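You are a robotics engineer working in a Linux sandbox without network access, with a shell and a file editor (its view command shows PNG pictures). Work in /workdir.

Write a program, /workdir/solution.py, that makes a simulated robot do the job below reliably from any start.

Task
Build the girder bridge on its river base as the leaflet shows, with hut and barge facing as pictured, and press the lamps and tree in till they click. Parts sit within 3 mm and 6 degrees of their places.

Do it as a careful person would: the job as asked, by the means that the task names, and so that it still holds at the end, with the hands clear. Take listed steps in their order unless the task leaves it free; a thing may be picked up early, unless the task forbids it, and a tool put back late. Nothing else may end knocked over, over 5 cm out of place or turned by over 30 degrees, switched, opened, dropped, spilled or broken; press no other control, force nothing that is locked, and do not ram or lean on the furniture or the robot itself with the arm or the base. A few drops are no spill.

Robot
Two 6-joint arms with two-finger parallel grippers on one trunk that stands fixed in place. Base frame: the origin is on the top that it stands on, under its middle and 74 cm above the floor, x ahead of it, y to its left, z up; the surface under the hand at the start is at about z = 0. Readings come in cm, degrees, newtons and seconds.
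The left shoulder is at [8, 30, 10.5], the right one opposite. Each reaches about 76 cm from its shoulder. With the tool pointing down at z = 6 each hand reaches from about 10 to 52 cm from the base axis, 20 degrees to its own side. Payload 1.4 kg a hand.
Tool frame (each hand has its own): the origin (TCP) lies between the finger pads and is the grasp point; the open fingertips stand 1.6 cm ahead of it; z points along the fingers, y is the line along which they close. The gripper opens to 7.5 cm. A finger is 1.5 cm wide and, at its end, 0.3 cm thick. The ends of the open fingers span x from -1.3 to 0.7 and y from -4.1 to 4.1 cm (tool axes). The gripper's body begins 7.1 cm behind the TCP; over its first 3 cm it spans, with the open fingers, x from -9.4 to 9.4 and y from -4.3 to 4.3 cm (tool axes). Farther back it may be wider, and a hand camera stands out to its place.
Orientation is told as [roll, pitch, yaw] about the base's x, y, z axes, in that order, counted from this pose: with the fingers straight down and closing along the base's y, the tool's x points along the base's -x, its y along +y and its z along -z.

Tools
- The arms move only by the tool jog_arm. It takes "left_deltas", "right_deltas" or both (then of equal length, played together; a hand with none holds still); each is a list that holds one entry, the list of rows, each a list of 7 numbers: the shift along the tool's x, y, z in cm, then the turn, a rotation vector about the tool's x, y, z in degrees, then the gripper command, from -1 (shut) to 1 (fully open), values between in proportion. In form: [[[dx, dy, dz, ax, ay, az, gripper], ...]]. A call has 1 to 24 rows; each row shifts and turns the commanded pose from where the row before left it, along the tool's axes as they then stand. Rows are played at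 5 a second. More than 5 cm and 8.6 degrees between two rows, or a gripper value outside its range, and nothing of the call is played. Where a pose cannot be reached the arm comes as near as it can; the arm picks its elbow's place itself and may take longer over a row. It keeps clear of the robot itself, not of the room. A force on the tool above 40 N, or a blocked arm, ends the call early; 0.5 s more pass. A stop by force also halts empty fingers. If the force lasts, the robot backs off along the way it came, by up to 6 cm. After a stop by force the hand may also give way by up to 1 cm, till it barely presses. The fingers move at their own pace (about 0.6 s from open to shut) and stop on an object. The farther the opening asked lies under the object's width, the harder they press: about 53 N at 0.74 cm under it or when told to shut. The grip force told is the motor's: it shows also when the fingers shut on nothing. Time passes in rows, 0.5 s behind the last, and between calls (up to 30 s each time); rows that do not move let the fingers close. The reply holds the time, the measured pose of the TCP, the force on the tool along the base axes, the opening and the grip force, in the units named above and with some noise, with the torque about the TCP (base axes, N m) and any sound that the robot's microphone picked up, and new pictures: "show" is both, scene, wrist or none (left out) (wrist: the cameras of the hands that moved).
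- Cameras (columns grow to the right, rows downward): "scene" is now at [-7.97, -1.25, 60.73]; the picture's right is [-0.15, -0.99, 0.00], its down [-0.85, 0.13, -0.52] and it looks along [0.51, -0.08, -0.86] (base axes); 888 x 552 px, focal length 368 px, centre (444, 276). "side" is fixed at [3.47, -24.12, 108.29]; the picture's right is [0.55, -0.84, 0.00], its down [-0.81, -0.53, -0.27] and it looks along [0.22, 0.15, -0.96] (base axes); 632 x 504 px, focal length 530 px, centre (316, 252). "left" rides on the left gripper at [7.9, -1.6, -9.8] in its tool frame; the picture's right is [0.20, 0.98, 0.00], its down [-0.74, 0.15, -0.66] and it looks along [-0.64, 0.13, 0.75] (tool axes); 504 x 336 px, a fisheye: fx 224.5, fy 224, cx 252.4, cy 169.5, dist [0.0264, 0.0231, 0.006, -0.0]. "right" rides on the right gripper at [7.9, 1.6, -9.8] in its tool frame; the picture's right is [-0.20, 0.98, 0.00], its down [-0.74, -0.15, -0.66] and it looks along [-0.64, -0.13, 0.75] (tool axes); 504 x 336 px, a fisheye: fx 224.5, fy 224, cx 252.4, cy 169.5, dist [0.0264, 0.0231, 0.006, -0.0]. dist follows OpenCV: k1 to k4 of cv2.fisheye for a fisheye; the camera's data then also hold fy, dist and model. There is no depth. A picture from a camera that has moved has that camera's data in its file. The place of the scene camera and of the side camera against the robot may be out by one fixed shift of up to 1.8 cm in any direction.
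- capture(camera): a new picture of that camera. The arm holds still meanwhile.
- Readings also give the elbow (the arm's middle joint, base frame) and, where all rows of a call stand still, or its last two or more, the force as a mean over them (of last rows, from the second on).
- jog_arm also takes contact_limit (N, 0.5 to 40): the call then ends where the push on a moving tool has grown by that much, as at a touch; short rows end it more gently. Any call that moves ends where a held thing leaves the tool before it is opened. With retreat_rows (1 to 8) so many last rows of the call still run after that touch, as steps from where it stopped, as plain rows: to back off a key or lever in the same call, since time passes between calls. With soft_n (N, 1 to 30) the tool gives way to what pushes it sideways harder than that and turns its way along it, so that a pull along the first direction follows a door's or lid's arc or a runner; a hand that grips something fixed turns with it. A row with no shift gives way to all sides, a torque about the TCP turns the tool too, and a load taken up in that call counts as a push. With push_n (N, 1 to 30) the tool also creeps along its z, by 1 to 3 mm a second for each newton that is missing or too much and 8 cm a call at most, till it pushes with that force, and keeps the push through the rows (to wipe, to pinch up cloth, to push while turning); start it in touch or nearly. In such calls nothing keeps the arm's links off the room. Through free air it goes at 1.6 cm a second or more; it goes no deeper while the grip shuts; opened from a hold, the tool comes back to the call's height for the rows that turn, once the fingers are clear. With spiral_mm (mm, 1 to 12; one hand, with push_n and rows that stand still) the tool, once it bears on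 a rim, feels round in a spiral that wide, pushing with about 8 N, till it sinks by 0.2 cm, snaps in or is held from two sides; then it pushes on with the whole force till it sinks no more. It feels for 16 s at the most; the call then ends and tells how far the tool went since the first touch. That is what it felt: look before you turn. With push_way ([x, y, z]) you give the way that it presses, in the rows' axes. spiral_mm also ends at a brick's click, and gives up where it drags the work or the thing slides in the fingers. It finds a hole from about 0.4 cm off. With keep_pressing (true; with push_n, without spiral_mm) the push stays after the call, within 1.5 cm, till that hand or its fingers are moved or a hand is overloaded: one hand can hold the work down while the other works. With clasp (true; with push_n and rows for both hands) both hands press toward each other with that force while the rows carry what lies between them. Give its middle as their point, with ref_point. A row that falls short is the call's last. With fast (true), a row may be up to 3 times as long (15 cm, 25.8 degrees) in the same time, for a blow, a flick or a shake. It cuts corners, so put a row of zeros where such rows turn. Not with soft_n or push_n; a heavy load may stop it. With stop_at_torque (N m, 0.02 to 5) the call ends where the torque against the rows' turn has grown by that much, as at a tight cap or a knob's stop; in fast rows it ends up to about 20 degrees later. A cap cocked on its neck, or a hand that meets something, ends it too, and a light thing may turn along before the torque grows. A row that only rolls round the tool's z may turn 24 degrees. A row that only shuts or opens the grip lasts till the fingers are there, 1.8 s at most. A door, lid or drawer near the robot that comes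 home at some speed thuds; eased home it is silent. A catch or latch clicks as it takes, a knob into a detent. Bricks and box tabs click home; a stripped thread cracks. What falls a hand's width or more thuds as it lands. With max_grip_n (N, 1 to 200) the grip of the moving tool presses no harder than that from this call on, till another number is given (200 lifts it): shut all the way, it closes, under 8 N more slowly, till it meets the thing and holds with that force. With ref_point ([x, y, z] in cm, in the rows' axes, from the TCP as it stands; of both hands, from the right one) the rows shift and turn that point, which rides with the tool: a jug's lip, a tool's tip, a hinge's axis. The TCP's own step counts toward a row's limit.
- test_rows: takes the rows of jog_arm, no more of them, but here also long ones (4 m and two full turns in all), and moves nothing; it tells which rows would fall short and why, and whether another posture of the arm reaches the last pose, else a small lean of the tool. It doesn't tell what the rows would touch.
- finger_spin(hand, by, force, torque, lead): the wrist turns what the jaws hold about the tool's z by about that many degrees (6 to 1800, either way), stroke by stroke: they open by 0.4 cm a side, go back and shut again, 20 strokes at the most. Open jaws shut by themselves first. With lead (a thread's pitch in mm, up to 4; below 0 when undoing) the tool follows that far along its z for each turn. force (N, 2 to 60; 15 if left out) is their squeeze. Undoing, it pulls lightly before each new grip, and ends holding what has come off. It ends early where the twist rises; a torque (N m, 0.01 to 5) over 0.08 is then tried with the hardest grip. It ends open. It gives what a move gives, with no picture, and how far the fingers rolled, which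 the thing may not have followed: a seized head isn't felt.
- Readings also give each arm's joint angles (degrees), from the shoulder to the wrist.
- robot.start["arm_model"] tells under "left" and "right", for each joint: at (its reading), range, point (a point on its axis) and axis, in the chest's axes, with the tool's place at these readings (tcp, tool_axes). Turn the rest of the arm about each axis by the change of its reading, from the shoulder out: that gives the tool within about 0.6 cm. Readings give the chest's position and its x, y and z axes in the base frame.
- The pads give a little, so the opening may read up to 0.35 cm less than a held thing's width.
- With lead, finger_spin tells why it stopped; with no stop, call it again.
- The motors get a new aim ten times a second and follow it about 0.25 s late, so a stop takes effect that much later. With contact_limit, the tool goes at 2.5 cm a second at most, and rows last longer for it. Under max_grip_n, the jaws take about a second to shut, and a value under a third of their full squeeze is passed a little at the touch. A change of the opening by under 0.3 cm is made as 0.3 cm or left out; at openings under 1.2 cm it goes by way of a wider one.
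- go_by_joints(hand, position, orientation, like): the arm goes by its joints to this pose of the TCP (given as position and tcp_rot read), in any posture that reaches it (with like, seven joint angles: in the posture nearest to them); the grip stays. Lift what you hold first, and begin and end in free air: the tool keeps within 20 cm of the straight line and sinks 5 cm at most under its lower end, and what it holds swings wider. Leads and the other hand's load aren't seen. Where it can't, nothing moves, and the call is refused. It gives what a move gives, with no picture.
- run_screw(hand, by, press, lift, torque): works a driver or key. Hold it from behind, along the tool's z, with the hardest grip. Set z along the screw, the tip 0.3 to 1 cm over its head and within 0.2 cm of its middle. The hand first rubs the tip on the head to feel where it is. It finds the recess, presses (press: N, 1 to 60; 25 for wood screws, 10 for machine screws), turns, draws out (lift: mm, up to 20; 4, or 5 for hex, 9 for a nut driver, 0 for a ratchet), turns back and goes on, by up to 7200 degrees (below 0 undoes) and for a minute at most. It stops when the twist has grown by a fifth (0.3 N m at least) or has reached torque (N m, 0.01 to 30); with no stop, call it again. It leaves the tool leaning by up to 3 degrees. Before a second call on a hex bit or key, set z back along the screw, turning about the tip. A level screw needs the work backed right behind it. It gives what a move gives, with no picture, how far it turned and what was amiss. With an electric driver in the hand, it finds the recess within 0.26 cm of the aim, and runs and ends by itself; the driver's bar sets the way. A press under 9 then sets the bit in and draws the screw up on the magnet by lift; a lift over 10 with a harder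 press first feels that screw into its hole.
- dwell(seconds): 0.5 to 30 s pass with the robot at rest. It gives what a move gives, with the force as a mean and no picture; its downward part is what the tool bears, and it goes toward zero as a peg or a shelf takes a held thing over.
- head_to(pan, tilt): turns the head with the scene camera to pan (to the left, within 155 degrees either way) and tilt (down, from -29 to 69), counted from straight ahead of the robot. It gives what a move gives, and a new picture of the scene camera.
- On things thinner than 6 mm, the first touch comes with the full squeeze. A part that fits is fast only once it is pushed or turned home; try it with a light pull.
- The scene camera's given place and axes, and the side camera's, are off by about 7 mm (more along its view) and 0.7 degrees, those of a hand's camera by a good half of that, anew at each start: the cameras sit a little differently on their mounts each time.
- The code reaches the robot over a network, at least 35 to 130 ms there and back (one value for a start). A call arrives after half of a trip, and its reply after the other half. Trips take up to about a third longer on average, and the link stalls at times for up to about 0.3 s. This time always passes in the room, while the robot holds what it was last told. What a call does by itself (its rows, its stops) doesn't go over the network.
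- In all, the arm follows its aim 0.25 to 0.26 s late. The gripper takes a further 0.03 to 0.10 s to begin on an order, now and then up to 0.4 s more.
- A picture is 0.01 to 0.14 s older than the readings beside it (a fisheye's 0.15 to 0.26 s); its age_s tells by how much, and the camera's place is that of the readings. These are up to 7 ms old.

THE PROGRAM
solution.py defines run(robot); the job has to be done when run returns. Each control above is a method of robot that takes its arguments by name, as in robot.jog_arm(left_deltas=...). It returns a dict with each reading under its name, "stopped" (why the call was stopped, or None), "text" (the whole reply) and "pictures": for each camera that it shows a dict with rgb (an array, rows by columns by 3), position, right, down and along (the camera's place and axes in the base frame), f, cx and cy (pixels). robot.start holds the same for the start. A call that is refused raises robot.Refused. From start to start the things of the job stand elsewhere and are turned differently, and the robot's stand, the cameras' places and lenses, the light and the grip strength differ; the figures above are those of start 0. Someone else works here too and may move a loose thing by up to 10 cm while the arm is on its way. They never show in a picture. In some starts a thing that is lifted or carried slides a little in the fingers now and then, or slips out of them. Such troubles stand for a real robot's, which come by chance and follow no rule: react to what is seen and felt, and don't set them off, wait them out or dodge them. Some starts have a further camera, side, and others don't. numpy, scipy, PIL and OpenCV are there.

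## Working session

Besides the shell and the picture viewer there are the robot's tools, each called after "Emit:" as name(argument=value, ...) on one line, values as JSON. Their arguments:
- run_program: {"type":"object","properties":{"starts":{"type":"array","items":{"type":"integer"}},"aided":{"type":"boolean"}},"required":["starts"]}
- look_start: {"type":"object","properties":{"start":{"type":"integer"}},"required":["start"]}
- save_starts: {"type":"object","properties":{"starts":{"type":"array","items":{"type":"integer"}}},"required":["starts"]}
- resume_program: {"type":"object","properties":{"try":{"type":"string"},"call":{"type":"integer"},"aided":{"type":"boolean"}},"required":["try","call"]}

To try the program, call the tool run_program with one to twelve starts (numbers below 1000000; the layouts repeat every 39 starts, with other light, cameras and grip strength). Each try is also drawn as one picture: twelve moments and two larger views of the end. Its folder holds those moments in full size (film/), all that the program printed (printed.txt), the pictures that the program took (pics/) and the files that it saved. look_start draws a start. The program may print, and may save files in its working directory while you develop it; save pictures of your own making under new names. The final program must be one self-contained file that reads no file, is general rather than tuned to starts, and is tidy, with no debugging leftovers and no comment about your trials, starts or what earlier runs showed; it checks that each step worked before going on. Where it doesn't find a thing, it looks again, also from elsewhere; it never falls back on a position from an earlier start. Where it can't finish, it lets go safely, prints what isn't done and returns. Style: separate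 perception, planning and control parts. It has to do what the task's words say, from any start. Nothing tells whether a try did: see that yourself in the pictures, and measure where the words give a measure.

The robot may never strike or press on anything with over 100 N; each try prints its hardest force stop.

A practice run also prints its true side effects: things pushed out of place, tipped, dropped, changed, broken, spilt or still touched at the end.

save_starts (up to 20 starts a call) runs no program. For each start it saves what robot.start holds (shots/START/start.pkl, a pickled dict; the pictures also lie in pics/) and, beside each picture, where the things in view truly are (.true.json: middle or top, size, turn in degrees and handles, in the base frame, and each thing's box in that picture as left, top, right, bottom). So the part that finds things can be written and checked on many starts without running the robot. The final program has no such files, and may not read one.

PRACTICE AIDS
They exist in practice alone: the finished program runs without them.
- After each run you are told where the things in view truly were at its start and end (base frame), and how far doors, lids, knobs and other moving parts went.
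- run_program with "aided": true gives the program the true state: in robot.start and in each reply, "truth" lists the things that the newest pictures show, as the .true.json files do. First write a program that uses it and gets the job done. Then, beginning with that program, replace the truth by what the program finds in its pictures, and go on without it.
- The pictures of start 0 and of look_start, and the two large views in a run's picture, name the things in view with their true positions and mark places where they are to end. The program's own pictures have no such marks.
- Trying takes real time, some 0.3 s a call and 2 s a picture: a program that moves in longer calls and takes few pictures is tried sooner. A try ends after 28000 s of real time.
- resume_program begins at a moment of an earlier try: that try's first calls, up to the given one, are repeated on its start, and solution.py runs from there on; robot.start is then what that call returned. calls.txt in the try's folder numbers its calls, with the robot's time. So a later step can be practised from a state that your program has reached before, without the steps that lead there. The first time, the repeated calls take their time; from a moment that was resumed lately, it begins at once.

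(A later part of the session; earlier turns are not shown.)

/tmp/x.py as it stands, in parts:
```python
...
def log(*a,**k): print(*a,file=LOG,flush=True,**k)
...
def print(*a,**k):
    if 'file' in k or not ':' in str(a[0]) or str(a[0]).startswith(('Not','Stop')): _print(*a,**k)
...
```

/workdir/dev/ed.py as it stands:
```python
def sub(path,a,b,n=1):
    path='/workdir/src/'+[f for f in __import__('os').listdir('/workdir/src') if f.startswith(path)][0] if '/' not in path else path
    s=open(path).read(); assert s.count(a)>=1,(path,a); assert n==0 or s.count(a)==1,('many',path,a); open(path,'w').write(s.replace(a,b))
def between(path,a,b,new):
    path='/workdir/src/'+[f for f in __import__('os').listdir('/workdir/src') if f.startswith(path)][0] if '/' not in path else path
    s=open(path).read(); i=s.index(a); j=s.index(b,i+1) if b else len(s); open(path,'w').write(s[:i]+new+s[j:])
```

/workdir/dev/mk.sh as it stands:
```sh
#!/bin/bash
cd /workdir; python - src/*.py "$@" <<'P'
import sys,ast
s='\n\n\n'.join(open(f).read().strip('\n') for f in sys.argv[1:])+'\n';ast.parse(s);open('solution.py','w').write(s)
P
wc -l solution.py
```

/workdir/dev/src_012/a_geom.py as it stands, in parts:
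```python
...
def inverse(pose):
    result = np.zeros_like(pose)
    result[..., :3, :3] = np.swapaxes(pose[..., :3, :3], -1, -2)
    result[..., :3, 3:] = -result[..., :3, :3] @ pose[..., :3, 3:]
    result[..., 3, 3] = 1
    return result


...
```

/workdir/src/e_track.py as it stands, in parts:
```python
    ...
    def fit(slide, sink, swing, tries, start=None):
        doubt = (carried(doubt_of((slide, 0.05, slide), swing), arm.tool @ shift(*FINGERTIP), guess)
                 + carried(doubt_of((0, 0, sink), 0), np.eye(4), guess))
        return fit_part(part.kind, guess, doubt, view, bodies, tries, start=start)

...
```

```bash
cd /workdir; awk '/^PLAN front left straight/{f=1} f{print} /SEATED front left/{if(f)exit}' runs/014_start147/log.txt | grep -E "PLAN|misfit|SETB|fit (stra|group|deck)" | cut -c1-110 | head -90
```

```text
PLAN front left straight girder straight girder [-8.8 35.4  2.3] t3 2.4 l(t3 w0.7) l(t0 w0.7) t=1058
      fit group q0.38 n294/0.39 [-0.08 -0.25  0.43  0.09  0.09  0.15]
      fit straight girder q0.56 n154/0.57 [ 0.42  0.13  0.15 -0.68 -0.2  -0.05]
      fit straight girder q0.56 n154/0.57 [ 0.42  0.13  0.15 -0.69 -0.2  -0.05]
      fit group q0.41 n334/0.42 [-0.07 -0.16  0.42  0.06  0.07 -0.04]
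      fit straight girder q0.51 n166/0.56 [ 0.45  0.38  0.05  0.56 -0.25 -0.05]
      fit straight girder q0.51 n166/0.56 [ 0.45  0.38  0.05  0.56 -0.25 -0.05]
      fit straight girder q0.53 n104/0.59 [ 0.18  0.41  0.1   0.86 -0.68 -0.43]
      fit straight girder q0.53 n105/0.59 [ 0.16  0.4   0.21  0.85 -0.69 -0.43]
      fit straight girder q0.53 n105/0.59 [ 0.16  0.4   0.2   0.85 -0.69 -0.43]
      fit straight girder q0.53 n105/0.59 [ 0.16  0.4   0.25  0.85 -0.71 -0.43]
      fit straight girder q0.53 n105/0.59 [ 0.16  0.4   0.24  0.85 -0.71 -0.43]
  SETBACK forced drop straight girder [-4.  33.  11.5] t11
  SETBACK the straight girder has left the fingers
PLAN front left straight girder straight girder [-16.4  35.4   2.3] t2 3.1 l(t2 w0.7) l(t0 w0.7) t=1095
      fit group q0.38 n252/0.39 [-0.07  0.01  0.26  0.04 -0.13  0.08]
      fit straight girder q0.50 n135/0.54 [-0.27 -0.45 -0.03 -0.01  0.29  0.37]
      fit straight girder q0.50 n135/0.54 [-0.27 -0.45 -0.03 -0.01  0.29  0.37]
      fit group q0.38 n240/0.39 [-0.07  0.06  0.25  0.01 -0.08  0.03]
      fit straight girder q0.54 n110/0.57 [-0.5  -0.61 -0.09 -0.73  0.3   0.11]
      fit straight girder q0.53 n111/0.57 [-0.49 -0.58 -0.08 -0.69  0.3   0.1 ]
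      fit straight girder q0.58 n68/0.62 [ 0.15 -0.29 -0.11 -0.7   0.27 -0.45]
      fit straight girder q0.47 n60/0.49 [ 0.28 -0.41 -0.1  -0.47  0.18 -0.11]
      fit straight girder q0.44 n72/0.49 [ 0.57 -0.48  1.51 -0.63  0.77  0.17]
      fit straight girder q0.47 n60/0.49 [ 0.16 -0.4  -0.39 -0.44  0.15 -0.17]
      fit straight girder q0.46 n68/0.49 [ 0.82 -0.42  2.21 -0.66  0.9   0.21]
      fit straight girder q0.46 n68/0.49 [ 0.83 -0.42  2.23 -0.67  0.9   0.21]
      fit straight girder q0.45 n58/0.47 [ 0.59 -0.26  0.09 -0.54 -0.14 -0.22]
      fit group q0.33 n696/0.38 [-0.97 -0.49  0.31  0.09 -0.09  0.1 ]
  misfit [ 1.22 11.98 12.74] [-0.51 -1.22 12.36] [-0.19 -0.64  0.25]
      fit straight girder q0.47 n59/0.49 [ 0.62 -0.87  0.09 -0.77 -0.1   0.39]
      fit group q0.31 n691/0.36 [-0.86 -0.46  0.17  0.03  0.01 -0.02]
  misfit [ 0.5  11.51 11.64] [-0.27 -0.5  11.58] [-0.25 -0.11  0.28]
      fit straight girder q0.46 n60/0.50 [ 0.3  -0.12  0.09 -0.52  0.23 -0.49]
      fit group q0.32 n681/0.38 [-1.14 -0.31  0.39  0.1  -0.08  0.04]
  misfit [1.07 7.23 7.46] [0.74 0.   7.34] [ 0.24  0.19 -0.56]
      fit straight girder q0.48 n60/0.51 [ 0.35 -0.82  0.61 -0.52  0.41  0.44]
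      fit group q0.34 n706/0.39 [-1.12 -0.34  0.37  0.14 -0.02  0.17]
  misfit [ 2.73 11.1  11.42] [-2.36 -0.17 11.26] [-0.29  0.27  0.63]
      fit straight girder q0.49 n58/0.52 [ 0.7  -0.85  0.39 -0.75 -0.03  0.41]
      fit group q0.31 n691/0.35 [-1.04 -0.32  0.3   0.09 -0.01  0.03]
  misfit [ 0.23 13.01 13.03] [ 0.03  0.06 13.02] [-0.01 -0.02  0.35]
      fit straight girder q0.47 n66/0.54 [ 0.5  -0.04 -0.08 -0.45 -0.17 -0.56]
      fit group q0.32 n670/0.37 [-1.03 -0.32  0.55  0.09 -0.08  0.06]
  misfit [2.16 6.89 7.39] [ 1.51 -0.03  7.14] [ 0.99 -0.41 -1.12]
      fit straight girder q0.46 n59/0.49 [ 0.45 -0.93  0.37 -0.61  0.37  0.56]
      fit group q0.32 n719/0.36 [-1.22 -0.3   0.36  0.09  0.02  0.04]
  misfit [ 2.35 10.45 10.71] [-1.89 -0.29 10.58] [-0.6   0.21  0.78]
      fit straight girder q0.45 n58/0.47 [ 0.65 -0.69  0.24 -0.42  0.02  0.38]
      fit straight girder q0.45 n60/0.47 [ 0.88 -0.66  0.77 -0.49  0.05  0.42]
      fit straight girder q0.44 n61/0.47 [ 0.94 -0.63  1.14 -0.52  0.2   0.41]
      fit group q0.34 n700/0.40 [-1.23 -0.26  0.34  0.08  0.03  0.09]
  misfit [ 0.77 11.92 11.95] [-0.27  0.77 11.93] [ 0.19 -0.02  0.19]
      fit straight girder q0.49 n58/0.53 [ 0.48 -0.95  0.64 -0.66  0.36  0.64]
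      fit group q0.34 n696/0.40 [-1.05 -0.25  0.47  0.11 -0.05  0.12]
  misfit [0.89 7.51 7.99] [-0.04  0.88  7.75] [0.4  0.4  0.47]
      fit straight girder q0.45 n60/0.48 [ 0.51 -0.94  0.01 -0.57 -0.13  0.55]
      fit group q0.30 n693/0.35 [-1.08 -0.27  0.28  0.03 -0.11  0.02]
  misfit [ 1.8  10.11 10.44] [-1.6   0.78 10.27] [-0.54 -0.27 -0.33]
      fit straight girder q0.45 n58/0.49 [ 0.63 -0.84  0.02 -0.41 -0.19  0.58]
      fit group q0.30 n679/0.33 [-0.63 -0.28  0.53  0.13  0.03  0.04]
  misfit [ 1.   11.53 11.79] [-0.02 -1.   11.66] [-0.08 -0.23  0.09]
      fit straight girder q0.50 n59/0.54 [ 0.8  -0.9   0.23 -0.56 -0.31  0.66]
      fit group q0.31 n668/0.34 [-1.21 -0.31  0.34  0.09 -0.02  0.06]
  misfit [ 0.72 12.5  12.9 ] [-0.02 -0.71 12.7 ] [ 0.07 -0.35  0.12]
      fit straight girder q0.46 n58/0.49 [ 0.44 -0.88  0.51 -0.39  0.34  0.61]
      fit group q0.33 n656/0.38 [-0.93 -0.39  0.57  0.14  0.07  0.04]
  misfit [0.55 7.45 7.97] [ 0.27 -0.55  7.71] [0.74 0.44 0.08]
      fit straight girder q0.45 n60/0.48 [ 0.54 -0.75  0.21 -0.36  0.34  0.44]
      fit straight girder q0.45 n60/0.49 [ 0.71 -0.71  0.98 -0.46  0.58  0.46]
      fit straight girder q0.45 n60/0.49 [ 0.71 -0.7   0.98 -0.46  0.57  0.45]
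      fit group q0.32 n680/0.38 [-1.17 -0.31  0.47  0.07 -0.03  0.  ]
  misfit [0.93 9.27 9.58] [-0.83 -0.15  9.42] [-0.26  0.25 -0.16]
      fit straight girder q0.45 n59/0.49 [ 0.66 -1.03 -0.03 -0.66 -0.35  0.65]
      fit group q0.33 n687/0.38 [-1.15 -0.36  0.37  0.06 -0.    0.08]
  misfit [ 0.76 11.58 12.06] [-0.18  0.76 11.82] [-0.5  -0.41  0.04]
      fit straight girder q0.47 n58/0.51 [ 0.58 -0.84  0.48 -0.34  0.08  0.73]
      fit group q0.32 n669/0.37 [-0.9  -0.35  0.46  0.1  -0.06  0.  ]
  misfit [0.61 7.49 7.64] [0.35 0.6  7.56] [0.73 0.12 0.16]
      fit straight girder q0.46 n59/0.51 [ 0.38 -0.58  0.66 -0.26  0.69  0.36]
      fit group q0.33 n718/0.39 [-0.94 -0.27  0.37  0.09 -0.   -0.04]
  misfit [ 0.95  9.28 10.18] [-0.88 -0.28  9.73] [-0.11  0.77 -0.13]
      fit straight girder q0.44 n60/0.46 [ 0.54 -0.76  0.54 -0.47  0.35  0.52]
      fit straight girder q0.46 n62/0.48 [ 0.95 -0.57  1.96 -0.61  0.68  0.48]
      fit straight girder q0.45 n62/0.48 [ 0.96 -0.56  1.96 -0.61  0.66  0.48]
      fit group q0.32 n710/0.38 [-1.08 -0.17  0.48  0.11 -0.05  0.01]
  misfit [ 0.75 12.04 12.1 ] [ 0.19  0.75 12.07] [-0.16  0.04 -0.05]
      fit straight girder q0.46 n60/0.49 [ 0.51 -0.36 -0.07 -0.43 -0.11 -0.05]
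      fit group q0.35 n709/0.42 [-1.08 -0.14  0.38  0.08 -0.   -0.09]
  misfit [1.43 7.01 7.35] [1.05 0.84 7.18] [ 0.42 -0.29 -0.66]
```

```bash
cd /workdir; cat src/e_track.py
```

```text
LANDMARKS = Group([(shape, np.eye(4)) for shape in (BASE, RACKS, BOARD)])

SEEN, SEEN_IN_HAND = 0.34, 0.28


def carried(doubt, pose, into):
    """A covariance given in the axes of one pose, in the axes of another."""
    carry = adjoint(inverse(into) @ pose)
    return carry @ doubt @ carry.T


def blur_levels(view, doubt, pose, radius):
    """The scales, coarse to fine, at which edges must be sought for a body whose pose has this covariance."""
    reach = math.sqrt(np.trace(doubt[:3, :3]) + radius ** 2 * np.trace(doubt[3:, 3:]) / 3)
    pixels = reach / np.linalg.norm(pose[:3, 3] - view.eye) * view.focal[0]
    return (5, 3, 1.7, 1, 1) if pixels > 11 else (3, 1.7, 1, 1) if pixels > 6 else (1.7, 1, 1)


def fit_landmarks(world, view):
    """Fits base, racks and board; the result is the identity if the view's pose is right. None if they don't show."""
    sights = [(view, world.bodies([shape for shape, _ in LANDMARKS.members]))]
    rough = math.sqrt(np.trace(view.doubt[3:, 3:]) + np.trace(view.doubt[:3, :3]) / 600) * view.focal[0] > 3.5
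    fits = [Fit(LANDMARKS, np.eye(4), carried(2 * view.doubt, view.pose, np.eye(4)), sights,
                (5, 3, 1.7, 1, 1) if rough else (2, 1, 1), most=520) for _ in range(3 if rough else 1)]
    best = max(fits, key=lambda fit: fit.quality)
    return best if best.quality > 0.42 and best.support > 120 else None


def scene_view(world, picture):
    """The view for a picture of the head's camera, or None. The first one that shows the kit places the robot."""
    view, first = View(picture), world.head is None
    told = view.pose
    if first:
        kit = find_kit(view)
        if kit is None:
            return None
        world.place_robot(inverse(kit))
    view.pose, view.doubt = (world.stand @ told, doubt_of(1.4, 0.9)) if first else (world.head @ told, doubt_of(0.3, 0.4))
    fit = fit_landmarks(world, view)
    if fit:
        view.pose, view.doubt = inverse(fit.pose) @ view.pose, doubt_of(0.1, 0.15)
        world.head = view.pose @ inverse(told)
        if first:
            yaw = turn(2, untwist(world.head)[5])
            world.place_robot(shift(*(view.eye - apply(yaw, told[:3, 3]))[:2]) @ yaw)
    return None if world.head is None else view


def wrist_view(world, arm, picture, bent=False):
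    """The view for a picture of a hand's camera. Unless a push bends the arm, it improves the model of its errors."""
    view = View(picture)
    if not arm.finger_sightings:
        arm.told_mount = inverse(arm.told_tool(arm.joints)) @ view.pose
    arm.joints = arm.told_joints(view.pose @ inverse(arm.told_mount))
    view.pose, view.doubt = arm.tool @ arm.mount, arm.camera_doubt()
    if arm.load:
        arm.load.pose = arm.tool @ arm.hold
    elif len(arm.finger_sightings) < 10:
        fingers = Group([(shape, inverse(arm.tool) @ pose) for shape, pose in arm.bodies() if shape in FINGERS])
        doubt = carried(2 * arm.covariance[Arm.MOUNT, Arm.MOUNT] + doubt_of(0.05, 0.1), view.pose, arm.tool)
        fit = Fit(fingers, arm.tool, doubt, [(view, world.bodies(FINGERS))], (4, 2, 1, 1))
        if fit.quality > 0.5:
            seen = inverse(fit.pose) @ view.pose
            arm.learn_mount(seen, adjoint(seen).T @ fit.information @ adjoint(seen))
            view.pose, view.doubt = arm.tool @ arm.mount, arm.camera_doubt()
    view.doubt = view.doubt + bent * doubt_of(0.12, 0.6)
    fit = fit_landmarks(world, view)
    if fit:
        seen = inverse(fit.pose) @ view.pose
        if not bent:
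            arm.learn_camera(seen, adjoint(seen).T @ fit.information @ adjoint(seen))
        view.pose, view.doubt = arm.tool @ arm.mount, carried(2 * fit.covariance, np.eye(4), seen)
        view.kit, view.anchored = view.pose @ inverse(seen), True
        if arm.load:
            arm.load.pose = arm.tool @ arm.hold
    return view


def slots_for(kind):
    return RACK_SLOTS if kind in GIRDERS else HOLDER_HOLES + BASE_HOLES if kind.round else []


def expect_resting(world, part, view, slide, spin):
    """The pose in which a view should show a part that is to be gripped, and the covariance of that pose."""
    kind, guess = part.kind, view.kit @ part.pose
    for slot in slots_for(kind):
        if lies_at(kind, part.pose, slot, 0.8, 14) and not world.holder(part):
            return (seat_offset(world, None, slot, view) @ kind.nearest_twin(slot, part.pose),
                    doubt_of((0.08, 0.08, 0.05), (3, 3, 3) if kind.round else (5, 0.4, 0.8)))
    level = any(abs(guess[2, :3] @ (rest @ twin)[2, :3]) > 0.998 for rest in kind.rests for twin in kind.symmetries)
    rise, tip = (slide, spin) if world.holder(part) else (0.1, 1.5) if level else (0.2, 3.0)
    return guess, carried(doubt_of((slide, slide, rise), (tip, tip, spin)), shift(*part.centre), guess)


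def refit_resting(world, part, view, slide=0.4, spin=5.0):
    """Measures anew a part that rests near its known pose, or is in the other hand. Tells whether it was seen."""
    guess, doubt = expect_resting(world, part, view, slide, spin)
    fit = fit_part(part.kind, guess, doubt + carried(view.doubt, view.pose, guess), view, world.bodies([part]), 2)
    if fit.lit_quality < SEEN:
        return False
    part.pose, part.slack = fit.pose, min(part.slack, 0.2)
    if holder := world.holder(part):
        holder.hold = inverse(holder.tool) @ fit.pose
    return True


def fit_part(kind, guess, doubt, view, others, tries=1, most=420, start=None):
    if kind.round:
        doubt = doubt * np.outer(*[(1, 1, 1, 1, 1, 0.01)] * 2)
    levels = blur_levels(view, doubt, guess, kind.shape.radius)
    fits = [Fit(kind.shape, guess, doubt, [(view, others)], levels, start, most) for _ in range(tries)]
    return max(fits, key=lambda fit: fit.quality)


def refit_held(world, arm, view):
    """Measures how the part sits in the fingers. Tells whether it was seen.

    It is taken to have slid only if that suits the picture clearly better, and the more so, the larger the slide.
    """
    part, guess, bodies = arm.load, arm.tool @ arm.firm_hold, world.bodies([arm.load])

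    def fit(slide, sink, swing, tries, start=None):
        doubt = (carried(doubt_of((slide, 0.05, slide), swing), arm.tool @ shift(*FINGERTIP), guess)
                 + carried(doubt_of((0, 0, sink), 0), np.eye(4), guess))
        return fit_part(part.kind, guess, doubt, view, bodies, tries, start=start)

    best = fit(0.1, 0, (1, 2, 1), 1, arm.tool @ arm.hold)
    for margin, *freedom in ((0.05, 0.12, 0.4, (1, 3, 1), 2), (0.08, 0.4, 0, (1, 9, 1), 2),
                             (0.12, 1.0, 0, (1, 22, 1), 5), (0.12, 0.4, 0, (5, 12, 15), 3)):
        if best.quality < part.clarity - margin:
            slid = fit(*freedom)
            if slid.quality > best.quality + margin and slid.lit_quality > SEEN + 0.6 * margin:
                best, arm.firm_hold = slid, inverse(arm.tool) @ slid.pose
    if best.lit_quality < SEEN_IN_HAND:
        return False
    part.pose, part.clarity, arm.hold = best.pose, max(best.quality, 0.5), inverse(arm.tool) @ best.pose
    return True


def seat_offset(world, seat, pose, view):
    """How what carries a part in this pose, in a seat, slot or hole, lies against the plan in this view."""
    hosts = [world.seated(host) for host in seat.hosts] if seat else []
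    ground = BASE if pose[1, 3] < BASE.high[1] else RACKS
    members = [(host.kind.shape, host.pose) for host in hosts] or [(ground, np.eye(4))]
    carriers, guess = Group([(shape, inverse(pose) @ place) for shape, place in members]), view.kit @ pose
    doubt = carried(view.doubt, view.pose, guess) + doubt_of((0.08, 0.08, 0.03), (0.2, 0.2, 0.8))
    fit = Fit(carriers, guess, doubt, [(view, world.bodies(hosts or [members[0][0]]))], (1.5, 1, 1))
    return fit.pose @ inverse(pose) if fit.quality > 0.42 and fit.support > 40 else view.kit


def misfit(kind, pose, target):
    """How far a part's foot is beside its place, and how far its lowest and highest corner are above it."""
    foot = kind.shape.points[kind.shape.points[:, 2] < 0.01]
    offsets = apply(kind.nearest_twin(pose, target), foot) - apply(target, foot)
    return np.abs(offsets[:, :2]).max(), offsets[:, 2].min(), offsets[:, 2].max()


def lies_at(kind, pose, target, tolerance, degrees=6):
    return (distance(apply(pose, kind.shape.centre), apply(target, kind.shape.centre)) < tolerance
            and angle_between(kind.nearest_twin(pose, target), target) < degrees * DEG)


def is_seated(world, part, seat, view):
    """Whether a view shows a part to sit in its seat, and the right way round."""
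    kind, target = part.kind, seat_offset(world, seat, seat.pose, view) @ seat.pose
    fit = fit_part(kind, target, doubt_of(0.2, 2.5), view, world.bodies([part]), 2)
    if fit.lit_quality < SEEN + 0.03 or not lies_at(kind, fit.pose, target, 0.28):
        return False
    if len(kind.symmetries) > 1:
        return True
    patch = Patch.around(world, view, apply(target, kind.shape.centre), [part])
    right, wrong = (Sighting(patch, kind, pose, 0.4).score for pose in (fit.pose, target @ turn(2, math.pi)))
    return wrong < (0.85 if kind is HUT else 1) * right
```

```bash
cd /workdir; python - <<'P'
import glob,re,numpy as np
for d in sorted(glob.glob('runs/01[234]*')):
    cur=None;R={}
    for l in open(d+'/log.txt'):
        if l.startswith('PLAN'): cur=' '.join(l.split()[1:4])+l.split('t=')[-1].strip()
        m=re.match(r'\s+fit group q([\d.]+) n(\d+)/([\d.]+) \[(.*)\]',l)
        if m: last=(float(m[1]),int(m[2]),float(m[3]),*map(float,m[4].split()))
        if 'misfit' in l: R.setdefault(cur,[]).append(last)
    for k,v in R.items():
        v=np.array(v)
        if (v[:,0]<=0.42).any(): print(d[5:],k,len(v),'q %.2f-%.2f n%d lit %.2f'%(v[:,0].min(),v[:,0].max(),v[:,1].mean(),v[:,2].min()),v[:,3:6].mean(0).round(1),v[:,3:6].std(0).round(2))
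P
cd dev; n=$(awk '/^PLAN front left straight/{f++} f==2&&/picture/{c++; if(c==8){print $2; exit}}' ../runs/014_start147/log.txt); python rl.py 14_147:${n}p,${n}z
```

```text
012_start42 middle deck deck577 2 q 0.32-0.33 n56 lit 0.32 [-0.8  0.8  0.5] [0.16 0.22 0.24]
012_start42 left lamp lamp986 2 q 0.41-0.44 n242 lit 0.45 [-0.  -0.   0.3] [0.03 0.01 0.08]
012_start46 left deck deck596 3 q 0.37-0.45 n265 lit 0.48 [-0.  -0.5 -0.1] [0.04 0.03 0.08]
012_start46 middle deck deck631 3 q 0.27-0.49 n23 lit 0.39 [-0.3  0.1 -0.1] [0.25 0.27 0.22]
012_start46 right deck deck679 2 q 0.22-0.38 n288 lit 0.35 [ 0.   0.5 -0.4] [0.06 0.11 0.02]
012_start50 left pier pier518 2 q 0.37-0.38 n93 lit 0.37 [-0.2  0.1  0.2] [0.38 0.12 0.04]
012_start50 right pier pier562 4 q 0.00-0.54 n44 lit 0.00 [ 0.1 -0.4 -0. ] [0.15 0.29 0.05]
012_start50 left deck deck605 2 q 0.31-0.38 n287 lit 0.43 [-0.9  0.1  0.3] [0.04 0.06 0.05]
012_start50 middle deck deck641 2 q 0.40-0.43 n81 lit 0.44 [-0.1 -0.4  0. ] [0.08 0.24 0.09]
012_start50 front left straight770 3 q 0.40-0.41 n807 lit 0.44 [-0.4 -0.3 -0. ] [0.07 0.06 0.05]
012_start50 rear right straight805 9 q 0.30-0.34 n565 lit 0.36 [-1.2 -0.7  0.3] [0.27 0.42 0.44]
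012_start50 front right straight871 3 q 0.26-0.29 n610 lit 0.32 [-0.1  0.1  0.6] [0.15 0.17 0.08]
012_start50 front middle bowed956 4 q 0.29-0.31 n664 lit 0.33 [0.7 0.1 0.1] [0.33 0.15 0.17]
012_start50 left lamp lamp1121 2 q 0.42-0.44 n127 lit 0.54 [-0.   0.   0.1] [0.01 0.   0.  ]
012_start57 left deck deck492 2 q 0.39-0.43 n63 lit 0.41 [-0.1  0.4 -0.1] [0.12 0.02 0.22]
012_start57 middle deck deck528 3 q 0.29-0.37 n45 lit 0.29 [-0.3  0.   0.2] [0.16 0.16 0.21]
012_start57 right deck deck564 4 q 0.33-0.40 n161 lit 0.37 [-0.3 -0.1 -0. ] [0.33 0.21 0.16]
012_start57 rear left straight604 4 q 0.30-0.32 n616 lit 0.39 [-1.1  0.1  0.3] [0.15 0.11 0.06]
012_start57 front left straight645 3 q 0.29-0.35 n471 lit 0.41 [ 0.2 -0.   0.3] [0.06 0.1  0.01]
012_start57 rear right straight689 3 q 0.33-0.37 n634 lit 0.42 [1.2 0.3 0.4] [0.34 0.07 0.09]
012_start57 rear middle bowed812 3 q 0.32-0.34 n811 lit 0.41 [0.7 0.3 0.6] [0.18 0.28 0.05]
012_start57 front middle bowed850 4 q 0.26-0.33 n443 lit 0.30 [-0.9 -0.   0.4] [0.49 0.12 0.09]
012_start80 middle deck deck510 3 q 0.33-0.36 n58 lit 0.34 [-0.6  0.4  0.3] [0.07 0.14 0.19]
012_start80 front left straight632 3 q 0.42-0.45 n839 lit 0.47 [ 0.8 -0.3  0.3] [0.03 0.26 0.15]
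012_start80 rear right straight669 3 q 0.39-0.41 n833 lit 0.48 [0.6 0.3 0.1] [0.13 0.09 0.14]
012_start80 front right straight706 20 q 0.29-0.37 n627 lit 0.35 [-0.2 -0.   0.5] [0.26 0.22 0.12]
012_start80 front right straight811 3 q 0.32-0.36 n799 lit 0.39 [0.2 0.1 0.1] [0.16 0.28 0.04]
012_start80 front middle bowed878 3 q 0.34-0.39 n808 lit 0.41 [ 0.7 -0.   0.1] [0.17 0.09 0.21]
012_start80 barge barge [15.9912 2 q 0.37-0.43 n162 lit 0.43 [-0.  0.  0.] [0.07 0.05 0.08]
012_start83 right pier pier725 2 q 0.00-0.00 n0 lit 0.00 [0. 0. 0.] [0. 0. 0.]
012_start83 front right straight1070 3 q 0.42-0.43 n676 lit 0.43 [0.4 0.7 0.2] [0.04 0.09 0.14]
012_start83 left lamp lamp1307 2 q 0.42-0.45 n287 lit 0.48 [-0.1 -0.   0.2] [0.09 0.02 0.1 ]
012_start88 left deck deck760 2 q 0.33-0.44 n303 lit 0.46 [-0.1 -0.1 -0.1] [0.08 0.   0.1 ]
012_start88 right deck deck846 4 q 0.27-0.44 n275 lit 0.40 [ 0.1  0.4 -0.2] [0.16 0.08 0.17]
012_start88 front right straight1104 24 q 0.35-0.49 n668 lit 0.43 [0.2 0.7 0.5] [0.24 0.19 0.14]
012_start88 front middle bowed1242 3 q 0.42-0.43 n706 lit 0.48 [0.3 0.4 0.3] [0.24 0.14 0.02]
012_start88 left lamp lamp1359 2 q 0.36-0.40 n176 lit 0.52 [-0.5  0.4  0.7] [0.42 0.14 0.39]
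012_start92 middle deck deck468 2 q 0.30-0.38 n58 lit 0.35 [-1.   0.1  0.2] [0.1  0.06 0.22]
012_start92 right deck deck502 3 q 0.35-0.37 n216 lit 0.39 [ 0.6 -0.2  0.3] [0.14 0.34 0.07]
012_start92 rear left straight550 4 q 0.31-0.33 n541 lit 0.40 [-1.2  0.   0.5] [0.32 0.1  0.07]
012_start92 front left straight601 3 q 0.23-0.26 n315 lit 0.28 [-1.  -0.7  0.5] [0.43 0.04 0.28]
012_start92 rear right straight640 4 q 0.38-0.43 n381 lit 0.44 [0.3 0.1 0.4] [0.21 0.04 0.07]
012_start92 rear middle bowed760 3 q 0.38-0.39 n846 lit 0.45 [ 0.7 -0.3  0.5] [0.13 0.07 0.09]
012_start92 front middle bowed800 22 q 0.19-0.26 n520 lit 0.27 [ 1.5 -0.2  0.3] [0.29 0.22 0.13]
012_start92 front middle bowed901 4 q 0.20-0.23 n493 lit 0.28 [1.6 0.2 0.4] [0.16 0.08 0.1 ]
012_start92 left lamp lamp1053 22 q 0.16-0.54 n212 lit 0.19 [ 0.2 -0.2  0.2] [0.7  0.82 0.21]
012_start99 middle deck deck751 2 q 0.35-0.42 n58 lit 0.38 [-0.4  0.5 -0. ] [0.08 0.02 0.06]
012_start99 right deck deck798 3 q 0.42-0.43 n174 lit 0.44 [-0.7  0.1  0.3] [0.24 0.12 0.03]
012_start99 rear left straight834 19 q 0.42-0.48 n591 lit 0.49 [-1.2  0.4  0.5] [0.34 0.29 0.21]
012_start99 rear left straight1013 22 q 0.41-0.48 n605 lit 0.48 [-1.3  0.3  0.6] [0.23 0.37 0.21]
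012_start99 rear left straight1091 1 q 0.00-0.00 n0 lit 0.00 [0. 0. 0.] [0. 0. 0.]
012_start99 front left straight1202 4 q 0.24-0.28 n436 lit 0.29 [0.3 0.1 0.1] [0.21 0.16 0.07]
012_start99 front right straight1307 8 q 0.25-0.36 n423 lit 0.30 [-0.9 -0.3  0.3] [0.56 0.24 0.07]
012_start99 front right straight1374 4 q 0.26-0.37 n419 lit 0.33 [-0.4  0.2  0.5] [0.78 0.22 0.21]
012_start99 front middle bowed1467 3 q 0.16-0.21 n431 lit 0.24 [-0.4  0.2  0.2] [0.53 0.11 0.05]
012_start99 barge barge [1528 3 q 0.39-0.48 n123 lit 0.43 [0.  0.3 0. ] [0.09 0.46 0.1 ]
012_start99 tree tree [18.41727 32 q 0.35-0.65 n141 lit 0.37 [ 0.4 -0.1 -0.1] [0.42 0.1  0.08]
014_start139 left pier pier805 3 q 0.00-0.00 n0 lit 0.00 [0. 0. 0.] [0. 0. 0.]
014_start139 middle deck deck998 2 q 0.35-0.44 n58 lit 0.35 [ 0.8 -0.4  0.1] [0.21 0.07 0.18]
014_start139 rear right straight1587 7 q 0.34-0.42 n438 lit 0.43 [-0.4  0.2  0.4] [0.47 0.22 0.16]
014_start141 right deck deck890 3 q 0.42-0.46 n222 lit 0.45 [0.  0.4 0.1] [0.03 0.1  0.13]
014_start142 left deck deck682 4 q 0.36-0.44 n289 lit 0.46 [ 0.6  0.2 -0.3] [0.09 0.03 0.11]
014_start142 rear right straight1068 4 q 0.29-0.38 n347 lit 0.41 [-0.5 -0.2  0.8] [0.22 0.16 0.83]
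014_start142 front middle bowed1345 7 q 0.36-0.45 n698 lit 0.45 [0.7 0.7 0.3] [0.15 0.08 0.1 ]
014_start144 left deck deck636 2 q 0.41-0.48 n288 lit 0.50 [-0.8 -0.4  0.3] [0.04 0.06 0.09]
014_start144 middle deck deck721 2 q 0.28-0.40 n49 lit 0.29 [ 0.3 -0.8  0.1] [0.22 0.15 0.14]
014_start145 left pier pier993 6 q 0.37-0.48 n91 lit 0.37 [-0.4  0.3  0.1] [0.1  0.09 0.05]
014_start145 middle deck deck1234 2 q 0.33-0.50 n24 lit 0.44 [ 0.2 -0.5  0.1] [0.03 0.22 0.02]
014_start145 front left straight1405 3 q 0.41-0.43 n871 lit 0.44 [ 0.4 -0.4  0.5] [0.19 0.13 0.17]
014_start145 rear right straight1476 8 q 0.00-0.34 n249 lit 0.00 [ 0.1 -0.2  0.6] [0.23 1.   0.83]
014_start145 front right straight1616 4 q 0.42-0.46 n844 lit 0.43 [ 0.6 -0.3  0.2] [0.38 0.21 0.35]
014_start145 rear middle bowed1819 12 q 0.13-0.34 n817 lit 0.14 [ 0.5 -1.   0. ] [0.62 0.53 0.13]
014_start145 barge barge [23.32046 2 q 0.36-0.39 n169 lit 0.43 [ 0.8  0.4 -0.4] [0.   0.01 0.42]
014_start145 left lamp lamp2263 2 q 0.42-0.46 n196 lit 0.47 [ 0.  -0.   0.1] [0.03 0.02 0.11]
014_start147 right pier pier742 7 q 0.39-0.53 n86 lit 0.40 [-0.3 -0.2  0.1] [0.12 0.03 0.02]
014_start147 middle deck deck905 3 q 0.32-0.33 n56 lit 0.32 [-0.5 -0.1  0.4] [0.08 0.14 0.18]
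014_start147 front left straight1095 26 q 0.30-0.35 n687 lit 0.33 [-1.  -0.3  0.4] [0.21 0.08 0.11]
014_start147 rear right straight1391 4 q 0.33-0.38 n434 lit 0.44 [-0.6  0.6  0.5] [0.4  0.13 0.44]
014_start147 rear middle bowed2073 7 q 0.30-0.34 n948 lit 0.34 [0.6 0.  0.1] [0.26 0.18 0.11]
```

View /workdir/v/a.png

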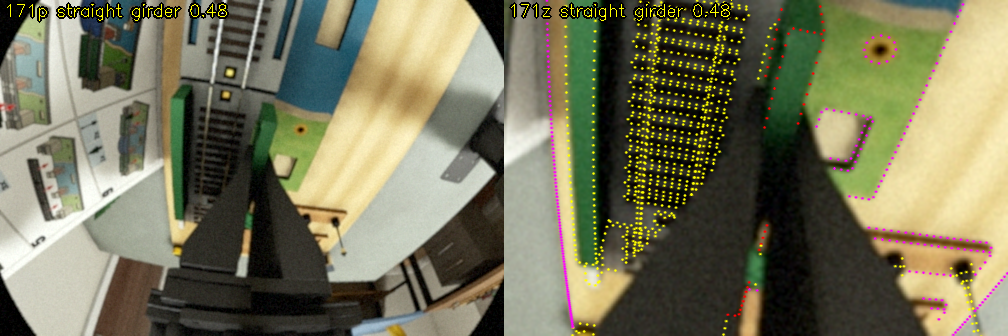

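```bash
cd /workdir/dev; python - <<'P'
from ed import *
sub('e_','''    return fit.pose @ inverse(pose) if fit.quality > 0.42 and fit.support > 40 else view.kit
''','''    seen = fit.support > 40 and fit.lit_quality > (0.26 if fit.support > 300 else 0.42)
    return fit.pose @ inverse(pose) if seen else view.kit
''')
P
cd ..; dev/mk.sh dev/xlog.py
```

```text
2713 solution.py
```

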